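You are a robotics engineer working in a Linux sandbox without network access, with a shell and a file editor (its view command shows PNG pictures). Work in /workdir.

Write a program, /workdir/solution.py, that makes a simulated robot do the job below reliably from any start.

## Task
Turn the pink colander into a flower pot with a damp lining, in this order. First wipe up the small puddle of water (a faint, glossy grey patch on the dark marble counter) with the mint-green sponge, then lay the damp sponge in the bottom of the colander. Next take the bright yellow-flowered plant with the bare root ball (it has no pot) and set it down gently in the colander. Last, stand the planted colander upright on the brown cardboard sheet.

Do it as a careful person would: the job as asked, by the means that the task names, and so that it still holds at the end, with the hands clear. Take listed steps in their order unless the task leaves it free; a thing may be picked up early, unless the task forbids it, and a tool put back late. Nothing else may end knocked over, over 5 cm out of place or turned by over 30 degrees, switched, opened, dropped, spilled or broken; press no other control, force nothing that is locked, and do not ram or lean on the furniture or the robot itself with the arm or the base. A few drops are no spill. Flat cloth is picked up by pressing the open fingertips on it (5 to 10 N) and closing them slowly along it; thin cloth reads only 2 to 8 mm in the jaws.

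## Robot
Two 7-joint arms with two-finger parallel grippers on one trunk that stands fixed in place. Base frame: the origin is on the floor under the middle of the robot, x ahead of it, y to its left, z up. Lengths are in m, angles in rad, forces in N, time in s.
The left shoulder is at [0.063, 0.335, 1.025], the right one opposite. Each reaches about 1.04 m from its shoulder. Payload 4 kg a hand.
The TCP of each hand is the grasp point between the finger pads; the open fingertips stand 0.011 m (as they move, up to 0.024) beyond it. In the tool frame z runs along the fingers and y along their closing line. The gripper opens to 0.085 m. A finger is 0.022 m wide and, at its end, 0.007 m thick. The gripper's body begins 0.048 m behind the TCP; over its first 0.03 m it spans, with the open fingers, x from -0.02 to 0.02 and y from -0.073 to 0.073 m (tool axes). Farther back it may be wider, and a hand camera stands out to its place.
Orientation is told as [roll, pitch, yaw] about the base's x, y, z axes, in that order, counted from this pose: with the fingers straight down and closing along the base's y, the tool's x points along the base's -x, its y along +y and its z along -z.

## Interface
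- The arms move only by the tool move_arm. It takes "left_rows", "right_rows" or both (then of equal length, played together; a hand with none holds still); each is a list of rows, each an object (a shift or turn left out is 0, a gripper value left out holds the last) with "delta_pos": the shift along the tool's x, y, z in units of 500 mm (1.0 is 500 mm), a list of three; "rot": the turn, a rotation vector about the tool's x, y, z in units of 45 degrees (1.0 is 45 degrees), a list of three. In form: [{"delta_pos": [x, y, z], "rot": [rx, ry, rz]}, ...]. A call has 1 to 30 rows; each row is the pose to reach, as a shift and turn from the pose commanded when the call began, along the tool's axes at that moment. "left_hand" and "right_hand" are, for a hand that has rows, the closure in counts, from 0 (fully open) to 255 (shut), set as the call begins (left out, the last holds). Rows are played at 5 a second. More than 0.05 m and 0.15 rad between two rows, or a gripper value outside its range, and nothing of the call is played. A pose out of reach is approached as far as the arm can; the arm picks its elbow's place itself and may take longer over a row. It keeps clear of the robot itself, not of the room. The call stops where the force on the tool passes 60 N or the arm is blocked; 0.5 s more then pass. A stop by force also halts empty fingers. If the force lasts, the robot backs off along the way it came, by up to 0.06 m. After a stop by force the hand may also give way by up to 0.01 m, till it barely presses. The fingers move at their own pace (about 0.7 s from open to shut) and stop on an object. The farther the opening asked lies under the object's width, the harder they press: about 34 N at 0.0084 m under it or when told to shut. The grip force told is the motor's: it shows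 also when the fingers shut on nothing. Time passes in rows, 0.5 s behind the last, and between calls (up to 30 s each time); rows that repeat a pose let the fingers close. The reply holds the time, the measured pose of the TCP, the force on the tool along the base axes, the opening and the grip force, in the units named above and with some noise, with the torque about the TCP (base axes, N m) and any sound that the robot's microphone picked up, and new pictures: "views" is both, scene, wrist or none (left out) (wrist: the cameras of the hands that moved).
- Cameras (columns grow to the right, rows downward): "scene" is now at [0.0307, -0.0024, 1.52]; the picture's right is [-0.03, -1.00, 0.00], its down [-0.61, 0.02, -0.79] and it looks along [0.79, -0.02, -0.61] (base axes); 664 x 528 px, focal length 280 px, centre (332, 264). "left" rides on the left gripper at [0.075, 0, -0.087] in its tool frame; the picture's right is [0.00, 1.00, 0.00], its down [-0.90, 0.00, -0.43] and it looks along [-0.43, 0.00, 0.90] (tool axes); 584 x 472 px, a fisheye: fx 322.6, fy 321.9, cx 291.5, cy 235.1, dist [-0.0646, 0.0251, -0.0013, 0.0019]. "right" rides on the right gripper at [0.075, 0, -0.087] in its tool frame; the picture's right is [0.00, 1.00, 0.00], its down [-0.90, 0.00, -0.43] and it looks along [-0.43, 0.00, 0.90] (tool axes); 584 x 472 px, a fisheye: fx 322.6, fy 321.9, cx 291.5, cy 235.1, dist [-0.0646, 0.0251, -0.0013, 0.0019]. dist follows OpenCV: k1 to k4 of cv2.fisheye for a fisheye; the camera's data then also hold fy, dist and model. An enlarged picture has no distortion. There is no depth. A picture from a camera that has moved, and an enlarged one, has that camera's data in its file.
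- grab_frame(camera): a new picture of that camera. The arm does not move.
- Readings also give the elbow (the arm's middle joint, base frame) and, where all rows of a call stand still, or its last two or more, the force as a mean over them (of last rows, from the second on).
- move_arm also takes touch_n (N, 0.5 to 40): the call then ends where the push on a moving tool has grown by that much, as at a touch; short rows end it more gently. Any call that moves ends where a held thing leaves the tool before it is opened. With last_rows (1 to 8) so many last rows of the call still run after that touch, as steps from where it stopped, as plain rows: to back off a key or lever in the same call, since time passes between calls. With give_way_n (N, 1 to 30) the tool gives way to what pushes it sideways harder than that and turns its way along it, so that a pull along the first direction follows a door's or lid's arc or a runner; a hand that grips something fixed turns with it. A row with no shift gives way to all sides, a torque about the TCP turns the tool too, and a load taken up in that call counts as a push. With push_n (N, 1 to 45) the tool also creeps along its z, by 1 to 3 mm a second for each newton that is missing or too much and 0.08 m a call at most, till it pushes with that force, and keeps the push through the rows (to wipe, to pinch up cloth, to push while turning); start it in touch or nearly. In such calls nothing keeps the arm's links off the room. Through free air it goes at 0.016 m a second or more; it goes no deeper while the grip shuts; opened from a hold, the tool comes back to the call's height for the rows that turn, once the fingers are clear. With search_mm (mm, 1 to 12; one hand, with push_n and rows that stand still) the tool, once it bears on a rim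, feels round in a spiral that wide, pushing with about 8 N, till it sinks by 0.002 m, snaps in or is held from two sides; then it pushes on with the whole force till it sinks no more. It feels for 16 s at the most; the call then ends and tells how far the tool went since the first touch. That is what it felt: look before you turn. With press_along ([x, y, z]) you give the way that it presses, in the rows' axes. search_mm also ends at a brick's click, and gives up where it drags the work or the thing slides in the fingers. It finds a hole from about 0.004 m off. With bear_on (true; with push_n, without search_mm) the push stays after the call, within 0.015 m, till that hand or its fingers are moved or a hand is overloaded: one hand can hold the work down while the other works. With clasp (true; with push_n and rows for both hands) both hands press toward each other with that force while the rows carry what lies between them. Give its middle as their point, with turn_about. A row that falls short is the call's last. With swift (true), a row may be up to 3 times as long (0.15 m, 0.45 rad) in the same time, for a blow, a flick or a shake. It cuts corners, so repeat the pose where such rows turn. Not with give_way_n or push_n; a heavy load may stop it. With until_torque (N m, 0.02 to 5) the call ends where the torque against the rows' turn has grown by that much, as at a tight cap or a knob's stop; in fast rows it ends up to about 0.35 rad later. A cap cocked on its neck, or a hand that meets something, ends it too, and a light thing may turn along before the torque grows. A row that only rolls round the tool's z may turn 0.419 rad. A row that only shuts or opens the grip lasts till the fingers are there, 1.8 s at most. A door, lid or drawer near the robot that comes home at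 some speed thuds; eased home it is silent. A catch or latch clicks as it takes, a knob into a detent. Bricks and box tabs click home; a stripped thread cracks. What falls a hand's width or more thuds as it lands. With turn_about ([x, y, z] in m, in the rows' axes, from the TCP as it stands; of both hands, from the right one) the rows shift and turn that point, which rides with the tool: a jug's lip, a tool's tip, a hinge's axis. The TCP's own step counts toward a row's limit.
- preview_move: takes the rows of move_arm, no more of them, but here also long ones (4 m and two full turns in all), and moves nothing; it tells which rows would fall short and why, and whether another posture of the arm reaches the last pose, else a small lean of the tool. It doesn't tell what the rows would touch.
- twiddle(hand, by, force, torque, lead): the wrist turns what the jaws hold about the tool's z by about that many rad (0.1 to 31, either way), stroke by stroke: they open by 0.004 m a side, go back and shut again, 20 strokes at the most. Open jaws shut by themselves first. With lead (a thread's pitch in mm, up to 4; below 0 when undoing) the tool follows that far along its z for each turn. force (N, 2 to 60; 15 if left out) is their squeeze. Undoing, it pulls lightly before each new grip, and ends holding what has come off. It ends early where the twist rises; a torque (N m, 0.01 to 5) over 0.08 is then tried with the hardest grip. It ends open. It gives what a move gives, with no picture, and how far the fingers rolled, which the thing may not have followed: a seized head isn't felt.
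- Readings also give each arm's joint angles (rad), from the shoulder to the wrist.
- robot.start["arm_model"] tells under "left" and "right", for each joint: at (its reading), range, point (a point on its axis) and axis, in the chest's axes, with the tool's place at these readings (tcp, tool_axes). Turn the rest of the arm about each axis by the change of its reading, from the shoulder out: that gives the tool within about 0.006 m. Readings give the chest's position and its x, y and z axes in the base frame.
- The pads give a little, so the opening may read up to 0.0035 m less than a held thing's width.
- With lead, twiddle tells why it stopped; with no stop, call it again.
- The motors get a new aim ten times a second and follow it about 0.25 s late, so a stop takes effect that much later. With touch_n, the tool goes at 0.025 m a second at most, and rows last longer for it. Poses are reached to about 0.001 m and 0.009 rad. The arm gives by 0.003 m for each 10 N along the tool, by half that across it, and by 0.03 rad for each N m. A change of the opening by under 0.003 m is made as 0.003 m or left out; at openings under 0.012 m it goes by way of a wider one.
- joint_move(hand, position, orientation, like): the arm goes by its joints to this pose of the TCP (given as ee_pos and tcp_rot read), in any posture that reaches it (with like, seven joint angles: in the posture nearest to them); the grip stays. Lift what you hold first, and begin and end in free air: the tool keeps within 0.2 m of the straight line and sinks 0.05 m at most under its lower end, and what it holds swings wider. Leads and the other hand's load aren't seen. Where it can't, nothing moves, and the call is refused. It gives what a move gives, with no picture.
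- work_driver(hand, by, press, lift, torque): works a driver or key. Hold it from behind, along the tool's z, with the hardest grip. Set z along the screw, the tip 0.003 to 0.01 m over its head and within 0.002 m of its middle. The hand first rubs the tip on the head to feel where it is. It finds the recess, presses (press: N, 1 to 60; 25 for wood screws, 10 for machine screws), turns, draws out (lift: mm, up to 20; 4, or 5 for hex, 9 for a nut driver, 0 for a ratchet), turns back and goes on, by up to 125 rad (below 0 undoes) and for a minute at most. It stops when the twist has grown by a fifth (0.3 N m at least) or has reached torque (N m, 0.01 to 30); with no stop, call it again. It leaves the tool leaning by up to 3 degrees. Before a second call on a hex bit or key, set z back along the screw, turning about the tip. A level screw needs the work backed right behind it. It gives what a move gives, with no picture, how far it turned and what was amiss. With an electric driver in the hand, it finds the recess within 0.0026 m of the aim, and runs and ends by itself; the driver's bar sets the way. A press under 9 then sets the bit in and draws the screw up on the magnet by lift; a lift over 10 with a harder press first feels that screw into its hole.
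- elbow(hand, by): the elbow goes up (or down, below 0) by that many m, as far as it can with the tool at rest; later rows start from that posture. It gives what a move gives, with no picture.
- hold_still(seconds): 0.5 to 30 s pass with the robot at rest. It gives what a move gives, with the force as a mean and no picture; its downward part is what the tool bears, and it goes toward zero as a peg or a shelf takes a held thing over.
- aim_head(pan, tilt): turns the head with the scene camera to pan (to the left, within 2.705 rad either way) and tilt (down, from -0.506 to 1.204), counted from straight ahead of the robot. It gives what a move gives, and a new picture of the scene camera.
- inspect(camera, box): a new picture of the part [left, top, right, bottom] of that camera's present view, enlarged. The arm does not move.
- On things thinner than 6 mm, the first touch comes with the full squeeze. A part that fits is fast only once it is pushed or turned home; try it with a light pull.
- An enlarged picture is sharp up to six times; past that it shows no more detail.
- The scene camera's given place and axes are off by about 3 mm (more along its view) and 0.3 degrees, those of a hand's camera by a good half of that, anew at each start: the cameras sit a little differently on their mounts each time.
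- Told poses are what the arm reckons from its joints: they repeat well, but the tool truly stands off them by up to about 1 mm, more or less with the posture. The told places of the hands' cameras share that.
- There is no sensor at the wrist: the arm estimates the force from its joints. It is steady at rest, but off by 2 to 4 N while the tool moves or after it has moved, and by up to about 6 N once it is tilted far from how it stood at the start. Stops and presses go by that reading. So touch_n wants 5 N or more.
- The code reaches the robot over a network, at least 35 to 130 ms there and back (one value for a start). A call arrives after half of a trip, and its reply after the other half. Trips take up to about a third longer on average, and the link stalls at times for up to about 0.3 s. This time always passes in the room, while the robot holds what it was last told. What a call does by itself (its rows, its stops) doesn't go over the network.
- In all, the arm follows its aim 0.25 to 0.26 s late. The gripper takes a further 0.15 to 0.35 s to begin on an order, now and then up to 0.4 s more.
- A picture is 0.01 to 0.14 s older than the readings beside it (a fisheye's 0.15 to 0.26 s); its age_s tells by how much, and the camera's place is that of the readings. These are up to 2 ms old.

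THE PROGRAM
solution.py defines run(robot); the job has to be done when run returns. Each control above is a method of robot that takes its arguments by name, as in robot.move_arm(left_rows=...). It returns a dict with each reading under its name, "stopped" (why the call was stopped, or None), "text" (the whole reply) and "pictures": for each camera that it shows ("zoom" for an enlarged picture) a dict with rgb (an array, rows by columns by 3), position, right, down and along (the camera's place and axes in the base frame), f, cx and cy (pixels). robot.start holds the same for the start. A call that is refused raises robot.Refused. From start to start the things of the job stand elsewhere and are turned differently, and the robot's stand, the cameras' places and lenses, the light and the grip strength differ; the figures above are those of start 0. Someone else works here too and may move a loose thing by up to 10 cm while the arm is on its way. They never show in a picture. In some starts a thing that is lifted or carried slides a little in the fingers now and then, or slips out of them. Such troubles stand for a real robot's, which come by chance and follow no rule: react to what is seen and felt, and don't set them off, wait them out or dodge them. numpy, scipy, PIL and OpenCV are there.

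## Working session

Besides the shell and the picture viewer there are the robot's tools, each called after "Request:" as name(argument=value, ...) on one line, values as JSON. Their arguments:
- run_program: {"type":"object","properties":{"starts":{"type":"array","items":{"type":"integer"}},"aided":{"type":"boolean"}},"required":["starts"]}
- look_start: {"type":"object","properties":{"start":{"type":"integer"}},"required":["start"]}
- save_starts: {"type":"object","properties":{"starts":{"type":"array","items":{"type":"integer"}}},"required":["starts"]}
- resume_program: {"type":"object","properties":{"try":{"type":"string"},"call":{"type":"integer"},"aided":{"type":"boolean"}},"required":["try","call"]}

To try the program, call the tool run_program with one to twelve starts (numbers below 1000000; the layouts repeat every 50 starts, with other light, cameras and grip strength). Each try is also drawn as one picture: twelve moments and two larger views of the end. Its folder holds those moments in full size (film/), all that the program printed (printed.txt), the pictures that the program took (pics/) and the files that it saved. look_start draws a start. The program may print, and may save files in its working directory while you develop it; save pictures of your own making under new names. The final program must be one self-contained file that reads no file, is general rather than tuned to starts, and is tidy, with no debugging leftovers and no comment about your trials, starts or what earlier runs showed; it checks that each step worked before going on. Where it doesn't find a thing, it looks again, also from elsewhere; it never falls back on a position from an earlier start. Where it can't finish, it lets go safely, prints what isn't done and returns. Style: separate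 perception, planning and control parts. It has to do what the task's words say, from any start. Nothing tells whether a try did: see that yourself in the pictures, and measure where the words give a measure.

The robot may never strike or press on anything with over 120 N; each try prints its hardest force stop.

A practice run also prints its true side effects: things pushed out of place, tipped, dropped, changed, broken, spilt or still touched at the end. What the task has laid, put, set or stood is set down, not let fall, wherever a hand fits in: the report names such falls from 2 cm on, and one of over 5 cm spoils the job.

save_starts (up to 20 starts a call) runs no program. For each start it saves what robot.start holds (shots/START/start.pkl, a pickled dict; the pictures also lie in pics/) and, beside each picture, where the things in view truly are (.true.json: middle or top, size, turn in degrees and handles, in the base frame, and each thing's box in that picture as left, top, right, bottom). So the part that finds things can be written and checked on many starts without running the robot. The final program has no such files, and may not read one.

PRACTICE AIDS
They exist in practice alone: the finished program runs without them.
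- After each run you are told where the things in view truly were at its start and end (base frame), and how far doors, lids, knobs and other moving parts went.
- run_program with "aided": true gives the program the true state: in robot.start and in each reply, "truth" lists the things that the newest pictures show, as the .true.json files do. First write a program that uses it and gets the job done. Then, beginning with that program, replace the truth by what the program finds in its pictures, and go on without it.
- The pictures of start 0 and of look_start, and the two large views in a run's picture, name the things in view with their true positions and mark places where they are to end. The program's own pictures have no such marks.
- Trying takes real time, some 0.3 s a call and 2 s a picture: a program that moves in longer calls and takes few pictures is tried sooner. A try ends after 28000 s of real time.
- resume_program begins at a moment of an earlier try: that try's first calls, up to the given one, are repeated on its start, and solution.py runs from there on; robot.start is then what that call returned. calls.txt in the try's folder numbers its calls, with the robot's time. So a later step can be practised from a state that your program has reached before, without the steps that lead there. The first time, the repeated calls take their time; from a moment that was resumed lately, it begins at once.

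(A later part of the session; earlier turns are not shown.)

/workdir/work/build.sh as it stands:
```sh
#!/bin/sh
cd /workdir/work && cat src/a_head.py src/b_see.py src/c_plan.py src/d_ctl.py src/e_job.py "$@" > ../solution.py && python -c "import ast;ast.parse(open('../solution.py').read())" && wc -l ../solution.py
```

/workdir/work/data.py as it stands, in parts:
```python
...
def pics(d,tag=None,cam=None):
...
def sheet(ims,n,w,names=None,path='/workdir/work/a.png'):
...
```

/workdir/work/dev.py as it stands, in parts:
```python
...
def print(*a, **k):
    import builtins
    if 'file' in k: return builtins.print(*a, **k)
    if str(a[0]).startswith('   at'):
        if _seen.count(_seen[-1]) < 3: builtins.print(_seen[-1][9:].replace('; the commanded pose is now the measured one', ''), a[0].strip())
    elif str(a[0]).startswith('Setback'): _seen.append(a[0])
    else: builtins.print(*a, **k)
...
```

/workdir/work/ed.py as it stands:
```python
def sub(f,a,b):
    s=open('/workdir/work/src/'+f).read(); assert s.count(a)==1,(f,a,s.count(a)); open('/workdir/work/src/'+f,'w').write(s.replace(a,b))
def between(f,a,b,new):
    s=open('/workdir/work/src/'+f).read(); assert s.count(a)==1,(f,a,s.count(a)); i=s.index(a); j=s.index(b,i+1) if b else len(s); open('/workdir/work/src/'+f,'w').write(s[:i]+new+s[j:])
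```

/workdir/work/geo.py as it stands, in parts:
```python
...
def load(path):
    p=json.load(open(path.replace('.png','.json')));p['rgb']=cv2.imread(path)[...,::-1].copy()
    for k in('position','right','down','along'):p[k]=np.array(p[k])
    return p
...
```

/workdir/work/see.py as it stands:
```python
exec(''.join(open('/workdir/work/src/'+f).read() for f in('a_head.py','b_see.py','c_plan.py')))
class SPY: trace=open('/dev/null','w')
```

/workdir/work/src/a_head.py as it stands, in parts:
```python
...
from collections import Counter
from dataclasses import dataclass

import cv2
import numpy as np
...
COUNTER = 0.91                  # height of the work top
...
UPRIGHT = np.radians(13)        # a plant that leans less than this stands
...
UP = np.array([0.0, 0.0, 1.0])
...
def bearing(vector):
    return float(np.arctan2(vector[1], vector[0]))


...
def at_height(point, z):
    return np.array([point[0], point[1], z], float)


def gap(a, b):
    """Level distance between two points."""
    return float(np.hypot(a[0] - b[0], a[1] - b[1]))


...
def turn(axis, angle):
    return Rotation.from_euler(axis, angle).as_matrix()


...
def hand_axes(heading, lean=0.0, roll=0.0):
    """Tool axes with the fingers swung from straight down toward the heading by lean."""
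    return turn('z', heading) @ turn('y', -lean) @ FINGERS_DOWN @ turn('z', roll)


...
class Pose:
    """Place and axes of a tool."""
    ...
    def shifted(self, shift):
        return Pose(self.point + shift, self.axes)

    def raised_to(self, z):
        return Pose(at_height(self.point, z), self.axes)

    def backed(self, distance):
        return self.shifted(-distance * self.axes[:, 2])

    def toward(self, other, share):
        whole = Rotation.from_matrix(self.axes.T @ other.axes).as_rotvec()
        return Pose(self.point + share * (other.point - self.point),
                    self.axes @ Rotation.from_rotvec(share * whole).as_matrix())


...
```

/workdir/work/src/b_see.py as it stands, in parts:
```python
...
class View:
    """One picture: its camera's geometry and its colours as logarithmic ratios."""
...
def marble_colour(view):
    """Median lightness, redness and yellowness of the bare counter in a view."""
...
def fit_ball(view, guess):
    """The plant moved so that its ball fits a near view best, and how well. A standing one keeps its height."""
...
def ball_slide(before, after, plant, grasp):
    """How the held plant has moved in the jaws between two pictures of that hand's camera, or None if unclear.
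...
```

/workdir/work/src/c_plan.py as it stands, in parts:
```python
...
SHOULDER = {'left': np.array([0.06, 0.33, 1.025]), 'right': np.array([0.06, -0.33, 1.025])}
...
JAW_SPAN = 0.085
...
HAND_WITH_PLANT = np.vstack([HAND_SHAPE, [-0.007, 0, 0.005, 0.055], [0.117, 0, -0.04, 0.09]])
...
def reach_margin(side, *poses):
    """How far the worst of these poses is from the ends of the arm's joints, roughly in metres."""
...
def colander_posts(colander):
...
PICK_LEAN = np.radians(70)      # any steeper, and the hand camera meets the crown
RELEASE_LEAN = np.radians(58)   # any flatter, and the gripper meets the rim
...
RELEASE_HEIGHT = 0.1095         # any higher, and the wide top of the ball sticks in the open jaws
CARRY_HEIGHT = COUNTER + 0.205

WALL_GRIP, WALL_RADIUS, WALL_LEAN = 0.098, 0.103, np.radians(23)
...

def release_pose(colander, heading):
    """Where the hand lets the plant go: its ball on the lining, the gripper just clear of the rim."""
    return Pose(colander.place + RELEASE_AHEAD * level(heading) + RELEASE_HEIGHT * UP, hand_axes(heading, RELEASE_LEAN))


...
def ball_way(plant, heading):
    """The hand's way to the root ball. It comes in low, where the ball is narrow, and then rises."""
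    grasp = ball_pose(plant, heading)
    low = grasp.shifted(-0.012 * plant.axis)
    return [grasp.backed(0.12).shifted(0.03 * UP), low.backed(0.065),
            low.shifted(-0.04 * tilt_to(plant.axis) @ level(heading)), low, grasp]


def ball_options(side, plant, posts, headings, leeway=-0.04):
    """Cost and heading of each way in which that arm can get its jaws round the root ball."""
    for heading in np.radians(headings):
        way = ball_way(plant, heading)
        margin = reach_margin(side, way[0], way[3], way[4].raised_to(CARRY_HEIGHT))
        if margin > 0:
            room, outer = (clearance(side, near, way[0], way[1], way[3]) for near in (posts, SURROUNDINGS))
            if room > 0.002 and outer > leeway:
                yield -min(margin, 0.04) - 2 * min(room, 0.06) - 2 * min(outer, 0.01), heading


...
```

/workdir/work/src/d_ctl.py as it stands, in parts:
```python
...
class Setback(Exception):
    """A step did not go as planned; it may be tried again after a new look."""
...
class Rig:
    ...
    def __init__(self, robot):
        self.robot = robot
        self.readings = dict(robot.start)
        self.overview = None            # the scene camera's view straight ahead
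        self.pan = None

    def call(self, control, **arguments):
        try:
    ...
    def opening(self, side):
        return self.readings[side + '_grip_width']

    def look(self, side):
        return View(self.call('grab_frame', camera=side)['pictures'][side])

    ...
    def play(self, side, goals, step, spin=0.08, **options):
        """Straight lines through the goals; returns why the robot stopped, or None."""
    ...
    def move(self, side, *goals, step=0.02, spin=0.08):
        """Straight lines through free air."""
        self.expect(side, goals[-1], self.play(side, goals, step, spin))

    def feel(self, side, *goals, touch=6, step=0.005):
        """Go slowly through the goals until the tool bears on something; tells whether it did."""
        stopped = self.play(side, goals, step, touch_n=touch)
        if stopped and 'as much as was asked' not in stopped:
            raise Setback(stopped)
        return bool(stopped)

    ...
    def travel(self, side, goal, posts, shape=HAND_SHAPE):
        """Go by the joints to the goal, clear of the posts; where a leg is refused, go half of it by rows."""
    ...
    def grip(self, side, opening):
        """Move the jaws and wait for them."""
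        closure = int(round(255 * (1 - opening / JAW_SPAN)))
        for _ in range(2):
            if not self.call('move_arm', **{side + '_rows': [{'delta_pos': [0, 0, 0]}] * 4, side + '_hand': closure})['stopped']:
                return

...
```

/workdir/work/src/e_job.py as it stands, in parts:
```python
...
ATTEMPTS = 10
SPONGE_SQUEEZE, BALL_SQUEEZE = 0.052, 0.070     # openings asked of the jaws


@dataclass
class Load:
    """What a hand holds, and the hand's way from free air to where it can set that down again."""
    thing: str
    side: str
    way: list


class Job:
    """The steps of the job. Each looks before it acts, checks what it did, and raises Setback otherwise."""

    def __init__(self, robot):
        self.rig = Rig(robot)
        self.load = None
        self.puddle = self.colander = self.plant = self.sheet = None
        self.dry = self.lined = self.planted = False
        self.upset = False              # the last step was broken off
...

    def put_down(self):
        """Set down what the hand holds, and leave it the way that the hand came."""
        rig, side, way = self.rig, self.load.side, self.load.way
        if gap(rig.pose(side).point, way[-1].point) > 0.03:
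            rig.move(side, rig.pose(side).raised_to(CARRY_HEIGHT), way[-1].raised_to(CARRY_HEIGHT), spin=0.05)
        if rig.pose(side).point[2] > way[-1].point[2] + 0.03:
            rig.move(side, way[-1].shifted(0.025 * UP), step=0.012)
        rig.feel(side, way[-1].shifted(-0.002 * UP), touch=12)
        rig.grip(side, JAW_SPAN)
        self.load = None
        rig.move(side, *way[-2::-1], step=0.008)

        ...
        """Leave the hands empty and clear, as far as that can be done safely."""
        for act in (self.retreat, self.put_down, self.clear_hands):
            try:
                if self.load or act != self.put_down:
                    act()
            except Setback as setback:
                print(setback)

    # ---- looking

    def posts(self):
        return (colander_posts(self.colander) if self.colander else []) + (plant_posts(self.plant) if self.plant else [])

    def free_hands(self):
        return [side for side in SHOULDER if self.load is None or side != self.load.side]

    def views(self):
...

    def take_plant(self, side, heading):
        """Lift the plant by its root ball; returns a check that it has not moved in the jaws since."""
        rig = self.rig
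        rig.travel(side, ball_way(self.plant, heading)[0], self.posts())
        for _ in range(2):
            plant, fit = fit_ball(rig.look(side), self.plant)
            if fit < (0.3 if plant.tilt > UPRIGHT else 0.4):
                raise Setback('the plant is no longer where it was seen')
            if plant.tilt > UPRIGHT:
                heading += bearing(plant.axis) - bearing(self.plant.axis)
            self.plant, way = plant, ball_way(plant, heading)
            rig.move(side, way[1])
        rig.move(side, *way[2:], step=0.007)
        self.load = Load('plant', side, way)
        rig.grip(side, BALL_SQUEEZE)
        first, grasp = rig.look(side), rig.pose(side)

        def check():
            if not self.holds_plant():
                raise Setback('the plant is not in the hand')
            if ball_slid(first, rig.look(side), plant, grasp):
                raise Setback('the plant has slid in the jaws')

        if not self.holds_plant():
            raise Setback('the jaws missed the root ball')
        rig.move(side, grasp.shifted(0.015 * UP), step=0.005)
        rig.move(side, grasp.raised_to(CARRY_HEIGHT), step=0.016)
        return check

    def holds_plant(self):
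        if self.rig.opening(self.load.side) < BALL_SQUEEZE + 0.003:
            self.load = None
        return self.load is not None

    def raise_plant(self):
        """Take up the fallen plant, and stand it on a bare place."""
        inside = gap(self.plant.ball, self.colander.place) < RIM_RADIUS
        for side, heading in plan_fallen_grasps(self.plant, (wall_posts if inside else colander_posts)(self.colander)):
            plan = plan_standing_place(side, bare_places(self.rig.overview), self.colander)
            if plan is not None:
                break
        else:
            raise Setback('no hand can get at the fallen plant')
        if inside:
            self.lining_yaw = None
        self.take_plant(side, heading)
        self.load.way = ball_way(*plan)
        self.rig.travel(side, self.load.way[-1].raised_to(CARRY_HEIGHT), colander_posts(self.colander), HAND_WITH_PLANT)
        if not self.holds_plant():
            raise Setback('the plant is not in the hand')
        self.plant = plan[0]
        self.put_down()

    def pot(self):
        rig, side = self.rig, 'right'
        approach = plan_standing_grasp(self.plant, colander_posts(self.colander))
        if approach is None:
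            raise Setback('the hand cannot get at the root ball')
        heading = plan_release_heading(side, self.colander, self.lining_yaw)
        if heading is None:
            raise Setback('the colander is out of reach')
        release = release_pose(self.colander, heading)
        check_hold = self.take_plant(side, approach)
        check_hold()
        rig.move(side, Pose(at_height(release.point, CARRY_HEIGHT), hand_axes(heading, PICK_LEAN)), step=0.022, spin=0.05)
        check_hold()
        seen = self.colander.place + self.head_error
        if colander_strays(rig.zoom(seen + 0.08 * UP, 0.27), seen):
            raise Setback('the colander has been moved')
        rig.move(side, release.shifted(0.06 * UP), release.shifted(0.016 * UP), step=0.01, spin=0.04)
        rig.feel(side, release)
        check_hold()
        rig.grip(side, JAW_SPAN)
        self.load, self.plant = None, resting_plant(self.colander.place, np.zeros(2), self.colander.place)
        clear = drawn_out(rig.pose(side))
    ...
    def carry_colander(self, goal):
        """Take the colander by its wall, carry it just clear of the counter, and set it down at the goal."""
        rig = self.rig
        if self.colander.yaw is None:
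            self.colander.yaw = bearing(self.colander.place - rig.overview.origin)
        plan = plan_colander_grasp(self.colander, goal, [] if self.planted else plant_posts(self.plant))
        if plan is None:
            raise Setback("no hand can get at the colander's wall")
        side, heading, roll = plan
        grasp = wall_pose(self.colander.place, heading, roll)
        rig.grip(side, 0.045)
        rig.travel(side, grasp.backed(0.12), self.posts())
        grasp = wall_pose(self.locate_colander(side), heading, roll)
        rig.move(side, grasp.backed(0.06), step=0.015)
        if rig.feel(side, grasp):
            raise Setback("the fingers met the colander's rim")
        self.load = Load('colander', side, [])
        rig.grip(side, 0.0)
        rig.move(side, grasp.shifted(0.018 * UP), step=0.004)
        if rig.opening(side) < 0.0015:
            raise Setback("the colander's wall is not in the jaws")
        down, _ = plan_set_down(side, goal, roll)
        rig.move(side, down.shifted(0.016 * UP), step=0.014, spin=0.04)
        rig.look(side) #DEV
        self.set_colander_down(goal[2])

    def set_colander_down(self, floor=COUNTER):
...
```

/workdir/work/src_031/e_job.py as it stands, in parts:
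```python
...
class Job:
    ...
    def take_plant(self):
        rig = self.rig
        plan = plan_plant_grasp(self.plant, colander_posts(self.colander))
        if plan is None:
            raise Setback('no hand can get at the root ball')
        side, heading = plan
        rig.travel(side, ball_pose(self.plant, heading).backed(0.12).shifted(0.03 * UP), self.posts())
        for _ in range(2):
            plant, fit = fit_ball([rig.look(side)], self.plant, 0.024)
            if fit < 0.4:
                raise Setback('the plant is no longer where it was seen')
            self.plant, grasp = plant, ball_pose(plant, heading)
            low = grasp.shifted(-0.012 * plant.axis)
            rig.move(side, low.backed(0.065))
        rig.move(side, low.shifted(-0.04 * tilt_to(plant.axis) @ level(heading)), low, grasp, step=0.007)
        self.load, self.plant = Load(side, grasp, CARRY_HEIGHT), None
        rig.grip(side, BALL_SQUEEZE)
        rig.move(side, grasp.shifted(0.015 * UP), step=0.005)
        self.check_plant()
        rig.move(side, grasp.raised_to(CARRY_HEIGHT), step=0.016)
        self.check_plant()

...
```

View /workdir/work/a.png

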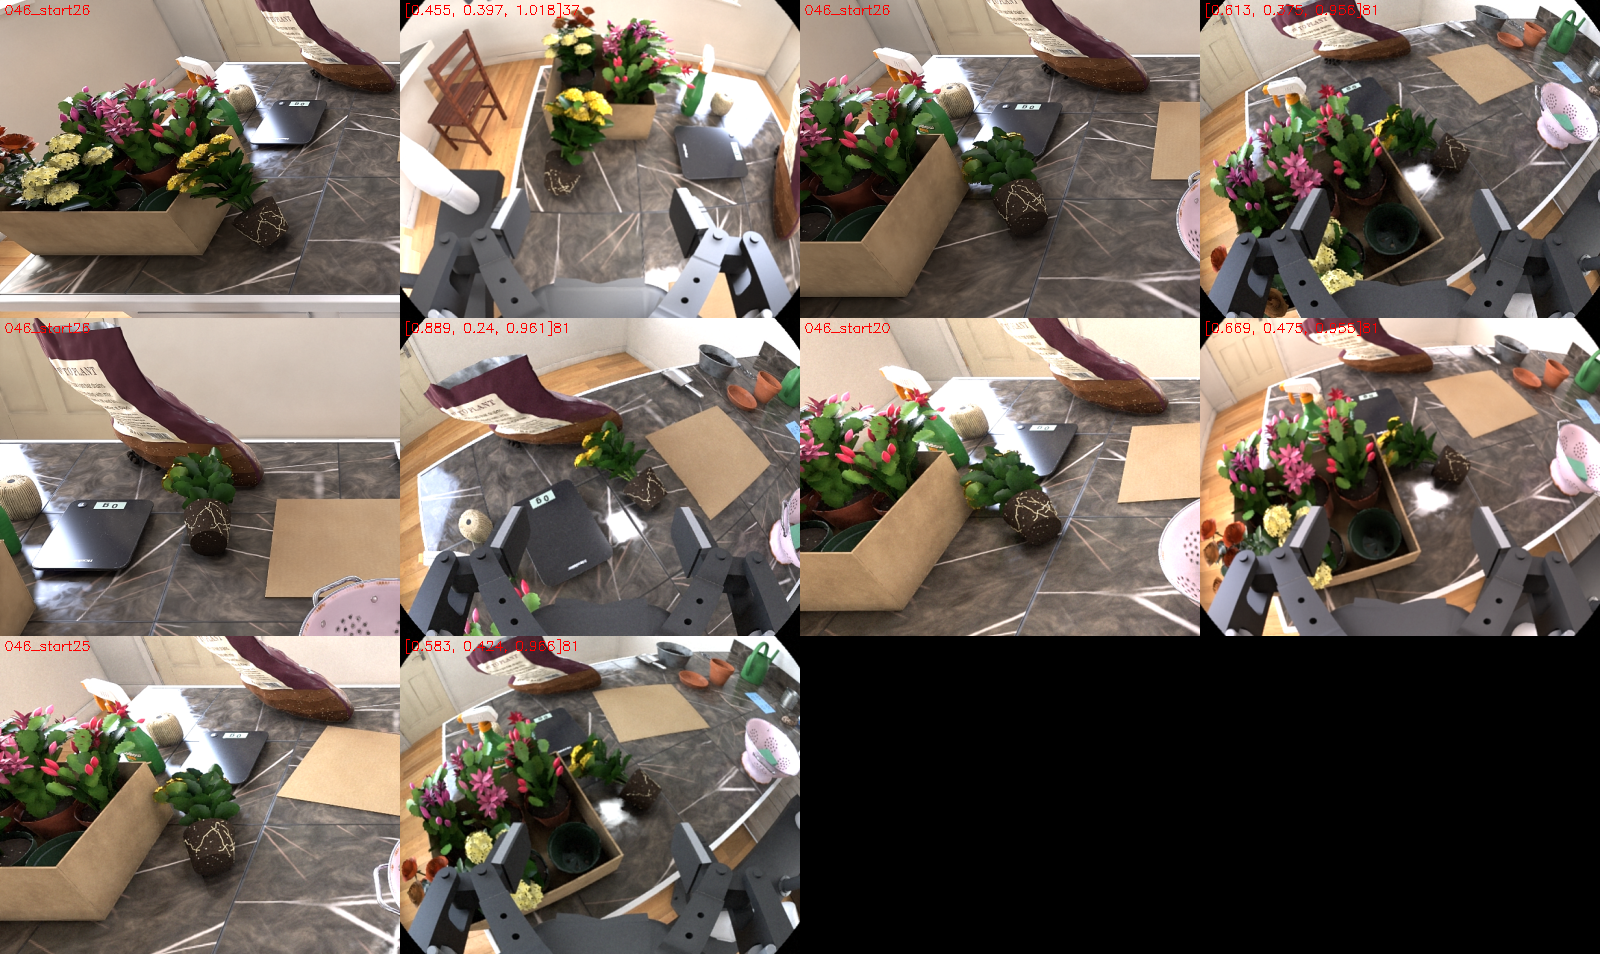

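```bash
cd /workdir/work; rm -rf src_046; cp -r src src_046; cat > /tmp/e.py <<'EOF'
from ed import *
sub('a_head.py','''    def toward(self''','''    def tipped(self, angle):
        """Turned about the jaws' closing line, the fingers toward the hand's camera."""
        return Pose(self.point, self.axes @ turn('y', angle))

    def toward(self''')
sub('c_plan.py','CARRY_HEIGHT = COUNTER + 0.205\n','''CARRY_HEIGHT = COUNTER + 0.22
CRADLE = np.radians(18)         # the carried plant is tipped back, so that it leans into the jaws
''')
sub('c_plan.py','''def release_pose(colander''','''def cradled(pose, tip=CRADLE):
    """The pose in which a plant is carried, over one in which it is taken or set down."""
    return pose.raised_to(CARRY_HEIGHT).tipped(tip)


def plan_hover(side, start, release):
    """Where the plant is carried to over the colander: tipped back as far as the arm's reach allows."""
    upright = release.tipped(PICK_LEAN - RELEASE_LEAN)
    for tip in np.linspace(CRADLE, 0, 7):
        hover = cradled(upright, tip)
        if reach_margin(side, *(start.toward(hover, share) for share in (0.7, 0.85, 1.0))) > 0.005:
            break
    return hover


def fit_for_planting(slide):
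    """Whether a plant that has moved in the jaws by this much will still come to stand on the lining."""
    rise, ahead, pitch = slide
    return -0.003 < rise < 0.006 and abs(ahead) < 0.004 and np.radians(-6) < pitch < np.radians(3.5)


def release_pose(colander''')
sub('c_plan.py','way[3], way[4].raised_to(CARRY_HEIGHT))','way[3], cradled(way[4]))')

between('e_job.py','SPONGE_SQUEEZE, BALL_SQUEEZE','class Job:','''SPONGE_SQUEEZE, BALL_SQUEEZE = 0.052, 0.070     # openings asked of the jaws
BALL_PRELOAD = 0.003    # the jaws hold the tapered ball this far under its width, so that they cannot squeeze it out


@dataclass
class Load:
    """What a hand holds, and the hand's way from free air to where it can set that down again."""
    thing: str
    side: str
    way: list = ()
    width: float = None             # of the root ball, where it was gripped
    slide: Callable = None          # measures how the root ball has moved in the jaws since


''')
sub('a_head.py','from dataclasses import dataclass\n','from dataclasses import dataclass\nfrom typing import Callable\n')
between('e_job.py','    def put_down(self):','    # ---- looking','''    def put_down(self, rest):
        """Lower what the hand holds toward that pose until it bears, and leave it the way that the hand came."""
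        rig, side, way = self.rig, self.load.side, self.load.way
        if rig.pose(side).point[2] > rest.point[2] + 0.05:
            rig.move(side, rest.shifted(0.04 * UP), step=0.012, spin=0.05)
        rig.feel(side, rest.shifted(-0.008 * UP), touch=9)
        rig.grip(side, JAW_SPAN)
        self.load = None
        rig.move(side, *way[-2::-1], step=0.008)

    def put_plant_down(self):
        """Stand the held plant on the counter; the hand makes up for any pitch of the plant in the jaws."""
        rig, side, rest = self.rig, self.load.side, self.load.way[-1]
        if gap(rig.pose(side).point, rest.point) > 0.03:
            rig.move(side, cradled(rig.pose(side), 0.0), cradled(rest), spin=0.05)
        if rig.pose(side).point[2] > rest.point[2] + 0.1:
            rig.move(side, rest.shifted(0.09 * UP).tipped(CRADLE))
        if self.holds_plant():
            slide = self.load.slide()
            pitch = np.radians(5) if slide is None else slide[2]
            self.put_down(rest.tipped(np.clip(pitch, 0, np.radians(14))))

    def retreat(self):
        """After a setback: set down anything but the sponge, and draw the hands out of the work."""
        if self.load and self.load.thing == 'colander':
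            self.set_colander_down()
        elif self.load and self.load.thing == 'plant' and self.holds_plant():
            self.put_plant_down()
        for side in SHOULDER:
            pose = self.rig.pose(side)
            if pose.point[2] < CARRY_HEIGHT + 0.01:
                self.rig.play(side, [pose.backed(0.06).shifted(0.04 * UP)], 0.012)

    def lay_sponge_back(self):
        if self.load and self.load.thing == 'sponge':
            self.rig.travel(self.load.side, self.load.way[0], self.posts())
            self.put_down(self.load.way[-1])

    def give_up(self):
        """Leave the hands empty and clear, as far as that can be done safely."""
        for act in (self.retreat, self.lay_sponge_back, self.clear_hands):
            try:
                act()
            except Setback as setback:
                print(f'Setback: {setback}.')

''')
between('e_job.py','    def take_plant(self','    def raise_plant(','''    def take_plant(self, side, heading):
        """Lift the plant by its root ball."""
        rig = self.rig
        rig.travel(side, ball_way(self.plant, heading)[0], self.posts())
        for _ in range(2):
            plant, fit = fit_ball(rig.look(side), self.plant)
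            if fit < (0.3 if plant.tilt > UPRIGHT else 0.4):
                raise Setback('the plant is no longer where it was seen')
            if plant.tilt > UPRIGHT:
                heading += bearing(plant.axis) - bearing(self.plant.axis)
            self.plant, way = plant, ball_way(plant, heading)
            rig.move(side, way[1])
        rig.move(side, *way[2:], step=0.007)
        self.load = Load('plant', side, way)
        if not self.grip_ball():
            raise Setback('the jaws missed the root ball')
        first, grasp = rig.look(side), rig.pose(side)
        self.load.width = rig.opening(side)
        self.load.slide = lambda: ball_slide(first, rig.look(side), plant, grasp)
        rig.move(side, grasp.shifted(0.012 * UP), step=0.005)
        rig.move(side, grasp.shifted(0.08 * UP).tipped(CRADLE), cradled(grasp), step=0.016)

    def grip_ball(self):
        """Close the jaws on the root ball and ease them; tells whether there is a ball between them."""
        rig, side = self.rig, self.load.side
        rig.grip(side, BALL_SQUEEZE)
        if rig.opening(side) < BALL_SQUEEZE + BALL_PRELOAD:
            self.load = None
            rig.grip(side, JAW_SPAN)
            return False
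        rig.grip(side, rig.opening(side) - BALL_PRELOAD)
        return True

    def holds_plant(self):
        """Whether the root ball still keeps the jaws apart; in doubt they are closed anew."""
        return self.rig.opening(self.load.side) > self.rig.asked[self.load.side] + 0.0012 or self.grip_ball()

    def check_plant(self):
        if not self.holds_plant():
            raise Setback('the plant is not in the hand')
        slide = self.load.slide()
        same_width = abs(self.rig.opening(self.load.side) - self.load.width) < 0.0003
        if not (same_width if slide is None else fit_for_planting(slide)):
            raise Setback('the plant has slid in the jaws')

''')
between('e_job.py','''        self.rig.travel(side, self.load.way[-1].raised_to(CARRY_HEIGHT)''','    def pot(self):','''        self.rig.travel(side, cradled(self.load.way[-1]), colander_posts(self.colander), HAND_WITH_PLANT)
        self.plant = plan[0]
        self.put_plant_down()

''')
sub('e_job.py','''        check_hold = self.take_plant(side, approach)
        check_hold()
        rig.move(side, Pose(at_height(release.point, CARRY_HEIGHT), hand_axes(heading, PICK_LEAN)), step=0.022, spin=0.05)
        check_hold()
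''','''        self.take_plant(side, approach)
        self.check_plant()
        rig.move(side, plan_hover(side, rig.pose(side), release), step=0.022, spin=0.05)
        self.check_plant()
''')
sub('e_job.py','''        check_hold()
''','''        self.check_plant()
''')
sub('e_job.py',"Load('colander', side, [])","Load('colander', side)")
sub('d_ctl.py','''        self.pan = None
''','''        self.pan = None
        self.asked = {}                 # the opening last asked of each hand
''')
sub('d_ctl.py','''        closure = int(''','''        self.asked[side] = opening
        closure = int(''')
EOF
PYTHONPATH=. python /tmp/e.py; cat > t16.py <<'EOF'
import sys
from data import *
from see import *
P=[p for p in pics('/workdir/runs/046_start26') if p['tag'].endswith('inspect_plant')]
S=[(a,b) for a,b in zip(P[::2],P[1::2]) if b['truth']['yellow kalanchoe']['tilt']>70]
ims=[]
for a,b in (S[0],S[-1]):
  for p in (a,b):
    v=View(p); m=marble_colour(v); print(np.round(m,2))
    ims+=[np.clip((v.shade-m[0])*100+128,0,255),np.clip((v.red-m[1])*500+128,0,255),np.clip((v.yellow-m[2])*500+128,0,255)]
sheet(ims,3,420)
EOF
python t16.py
```

```text
[4.18 0.1  0.06]
[4.31 0.07 0.04]
[4.17 0.1  0.06]
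[4.25 0.07 0.03]
```

View /workdir/work/a.png

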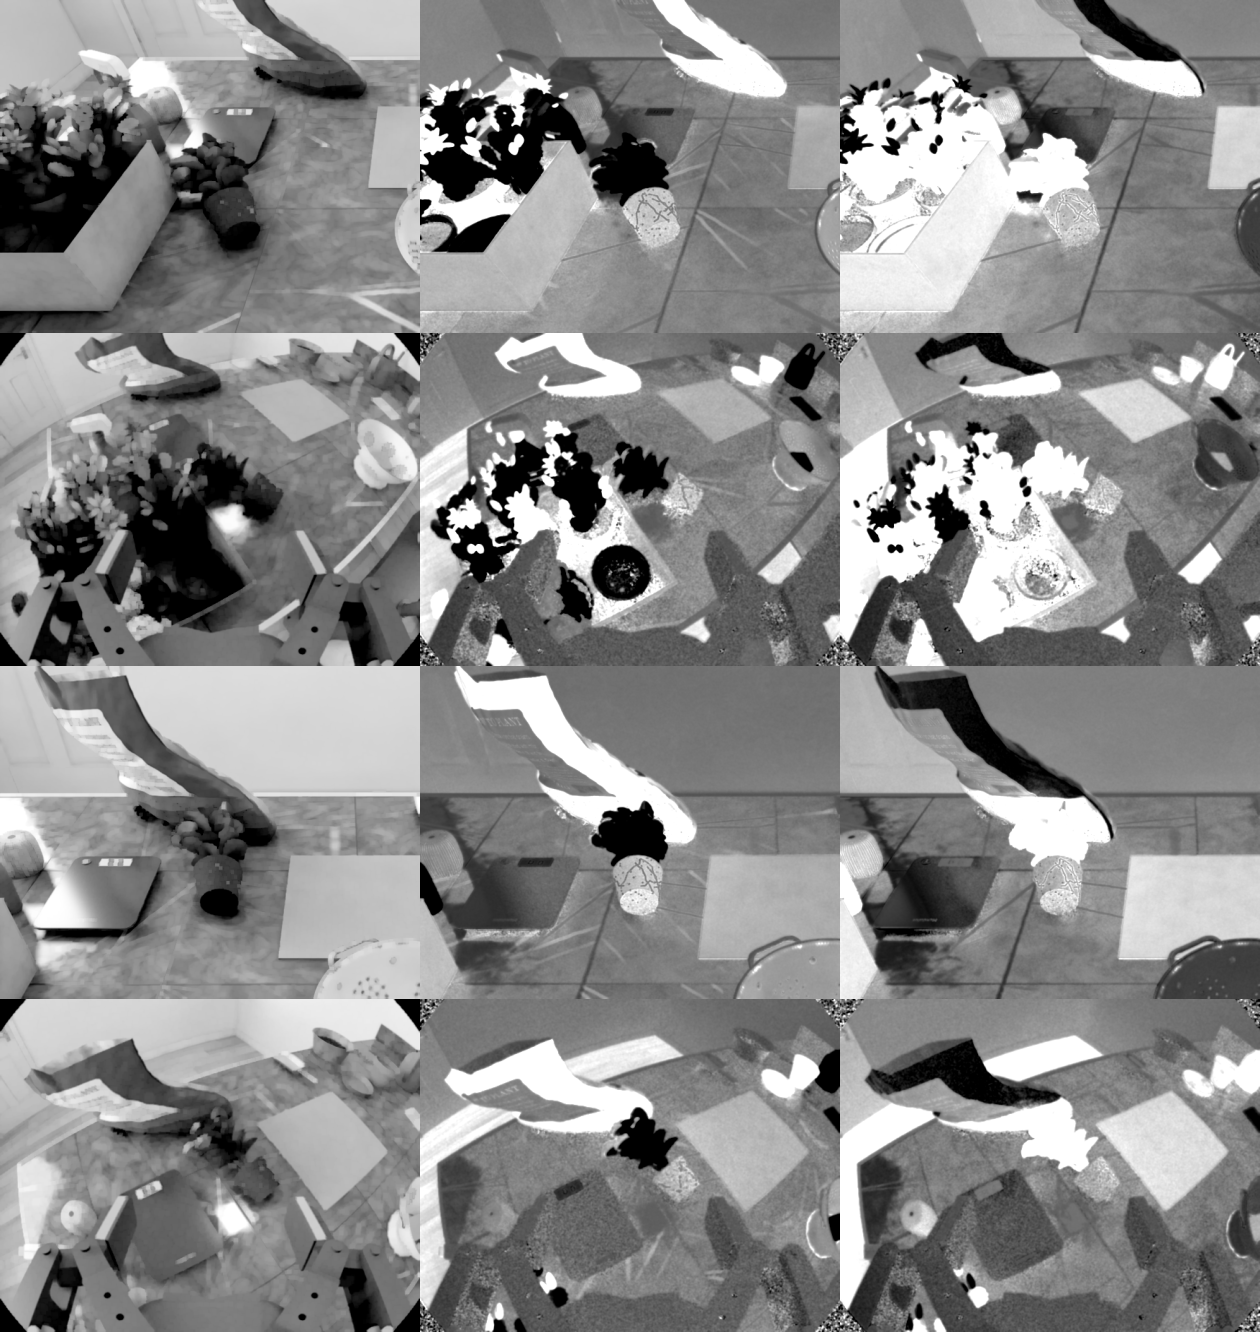

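```bash
cd /workdir/work; ls; wc -l src/*.py; cat build.sh; cat src/a_head.py
```

```text
a.png
a.py
aid.py
b.png
build.sh
data.py
dev.py
e1.py
e2.py
e3.py
e4.py
e5.py
ed.py
geo.py
kin.py
lib0.py
m.py
m0.png
m12.png
m18.png
m24.png
m6.png
mont.py
rel.sh
see.py
src
src_023
src_031
src_046
src_old
st.py
stf.py
t1.py
t10.py
t11.py
t12.py
t13.py
t14.py
t15.py
t16.py
t2.py
t3.py
t4.py
t5.py
t6.py
t7.py
t8.py
t9.py
t_plan.py
t_see.py
tr.py
x1.py
x2.py
x3.py
x4.py
x5.py
x6.py
x7.py
x8.py
x9.py
  130 src/a_head.py
  432 src/b_see.py
  348 src/c_plan.py
  130 src/d_ctl.py
  452 src/e_job.py
 1492 total
#!/bin/sh
cd /workdir/work && cat src/a_head.py src/b_see.py src/c_plan.py src/d_ctl.py src/e_job.py "$@" > ../solution.py && python -c "import ast;ast.parse(open('../solution.py').read())" && wc -l ../solution.py
"""Wipe up the puddle, line the colander with the sponge, plant it and stand it on the cardboard."""
from collections import Counter
from dataclasses import dataclass
from typing import Callable

import cv2
import numpy as np
from scipy.optimize import minimize
from scipy.spatial.transform import Rotation

# ------------------------------------------------------------------ the things and their measures

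COUNTER = 0.91                  # height of the work top
WORK_AREA = (0.30, 1.06, -0.66, 0.62)   # x and y bounds of what the arms can work on

SPONGE_LENGTH, SPONGE_WIDTH, SPONGE_HEIGHT = 0.096, 0.064, 0.024
SHEET_LENGTH, SHEET_WIDTH, SHEET_HEIGHT = 0.36, 0.30, 0.003

RIM_RADIUS, RIM_HEIGHT = 0.1205, 0.130
HANDLE_REACH, HANDLE_HALF = 0.137, 0.030
FOOT_RADIUS = 0.072
LINING_HEIGHT = 0.041           # underside of the sponge in the colander, over the colander's foot
BED_HEIGHT = 0.059              # and its top, once the plant weighs on it

BALL_FOOT, BALL_TOP, BALL_HEIGHT = 0.033, 0.0425, 0.070     # radii and height of the root ball
LEAF_REACH, BLOOM_REACH = 0.10, 0.16        # from the ball's middle to the leaves and to the flowers
CROWN_RADIUS = 0.08
UPRIGHT = np.radians(13)        # a plant that leans less than this stands
LYING = np.radians(81)          # the lean of a plant that lies on the counter

UP = np.array([0.0, 0.0, 1.0])


# ------------------------------------------------------------------ geometry

def level(angle):
    """The level unit vector (or vectors) with that bearing."""
    return np.stack([np.cos(angle), np.sin(angle), np.zeros_like(angle)], -1)


def bearing(vector):
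    return float(np.arctan2(vector[1], vector[0]))


def wrap(angle, period=2 * np.pi):
    return (angle + period / 2) % period - period / 2


def at_height(point, z):
    return np.array([point[0], point[1], z], float)


def gap(a, b):
    """Level distance between two points."""
    return float(np.hypot(a[0] - b[0], a[1] - b[1]))


def unit(vector):
    return vector / max(np.linalg.norm(vector), 1e-9)


def best_of(options):
    """The option of least cost among pairs of cost and option, or None."""
    return min(options, key=lambda entry: entry[0])[1] if options else None


def turn(axis, angle):
    return Rotation.from_euler(axis, angle).as_matrix()


def angle_between(a, b):
    """Size of the turn between two orientations."""
    return float(Rotation.from_matrix(a.T @ b).magnitude())


def tilt_to(axis):
    """The shortest turn that takes the vertical to that axis."""
    return Rotation.from_rotvec(unit(np.cross(UP, axis)) * np.arccos(np.clip(axis[2], -1, 1))).as_matrix()


FINGERS_DOWN = np.diag([1.0, -1.0, -1.0])       # hand camera ahead, jaws closing sideways


def hand_axes(heading, lean=0.0, roll=0.0):
    """Tool axes with the fingers swung from straight down toward the heading by lean."""
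    return turn('z', heading) @ turn('y', -lean) @ FINGERS_DOWN @ turn('z', roll)


@dataclass
class Pose:
    """Place and axes of a tool."""
    point: np.ndarray
    axes: np.ndarray

    def shifted(self, shift):
        return Pose(self.point + shift, self.axes)

    def raised_to(self, z):
        return Pose(at_height(self.point, z), self.axes)

    def backed(self, distance):
        return self.shifted(-distance * self.axes[:, 2])

    def tipped(self, angle):
        """Turned about the jaws' closing line, the fingers toward the hand's camera."""
        return Pose(self.point, self.axes @ turn('y', angle))

    def toward(self, other, share):
        whole = Rotation.from_matrix(self.axes.T @ other.axes).as_rotvec()
        return Pose(self.point + share * (other.point - self.point),
                    self.axes @ Rotation.from_rotvec(share * whole).as_matrix())


@dataclass
class Spot:
    """Where a thing stands: the middle of its underside, and the bearing of its long axis if known."""
    place: np.ndarray
    yaw: float = None


@dataclass
class Plant:
    """The middle of the root ball, and the direction from there to the flowers."""
    ball: np.ndarray
    axis: np.ndarray

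    @property
    def tilt(self):
        return float(np.arccos(np.clip(self.axis[2], -1, 1)))
```

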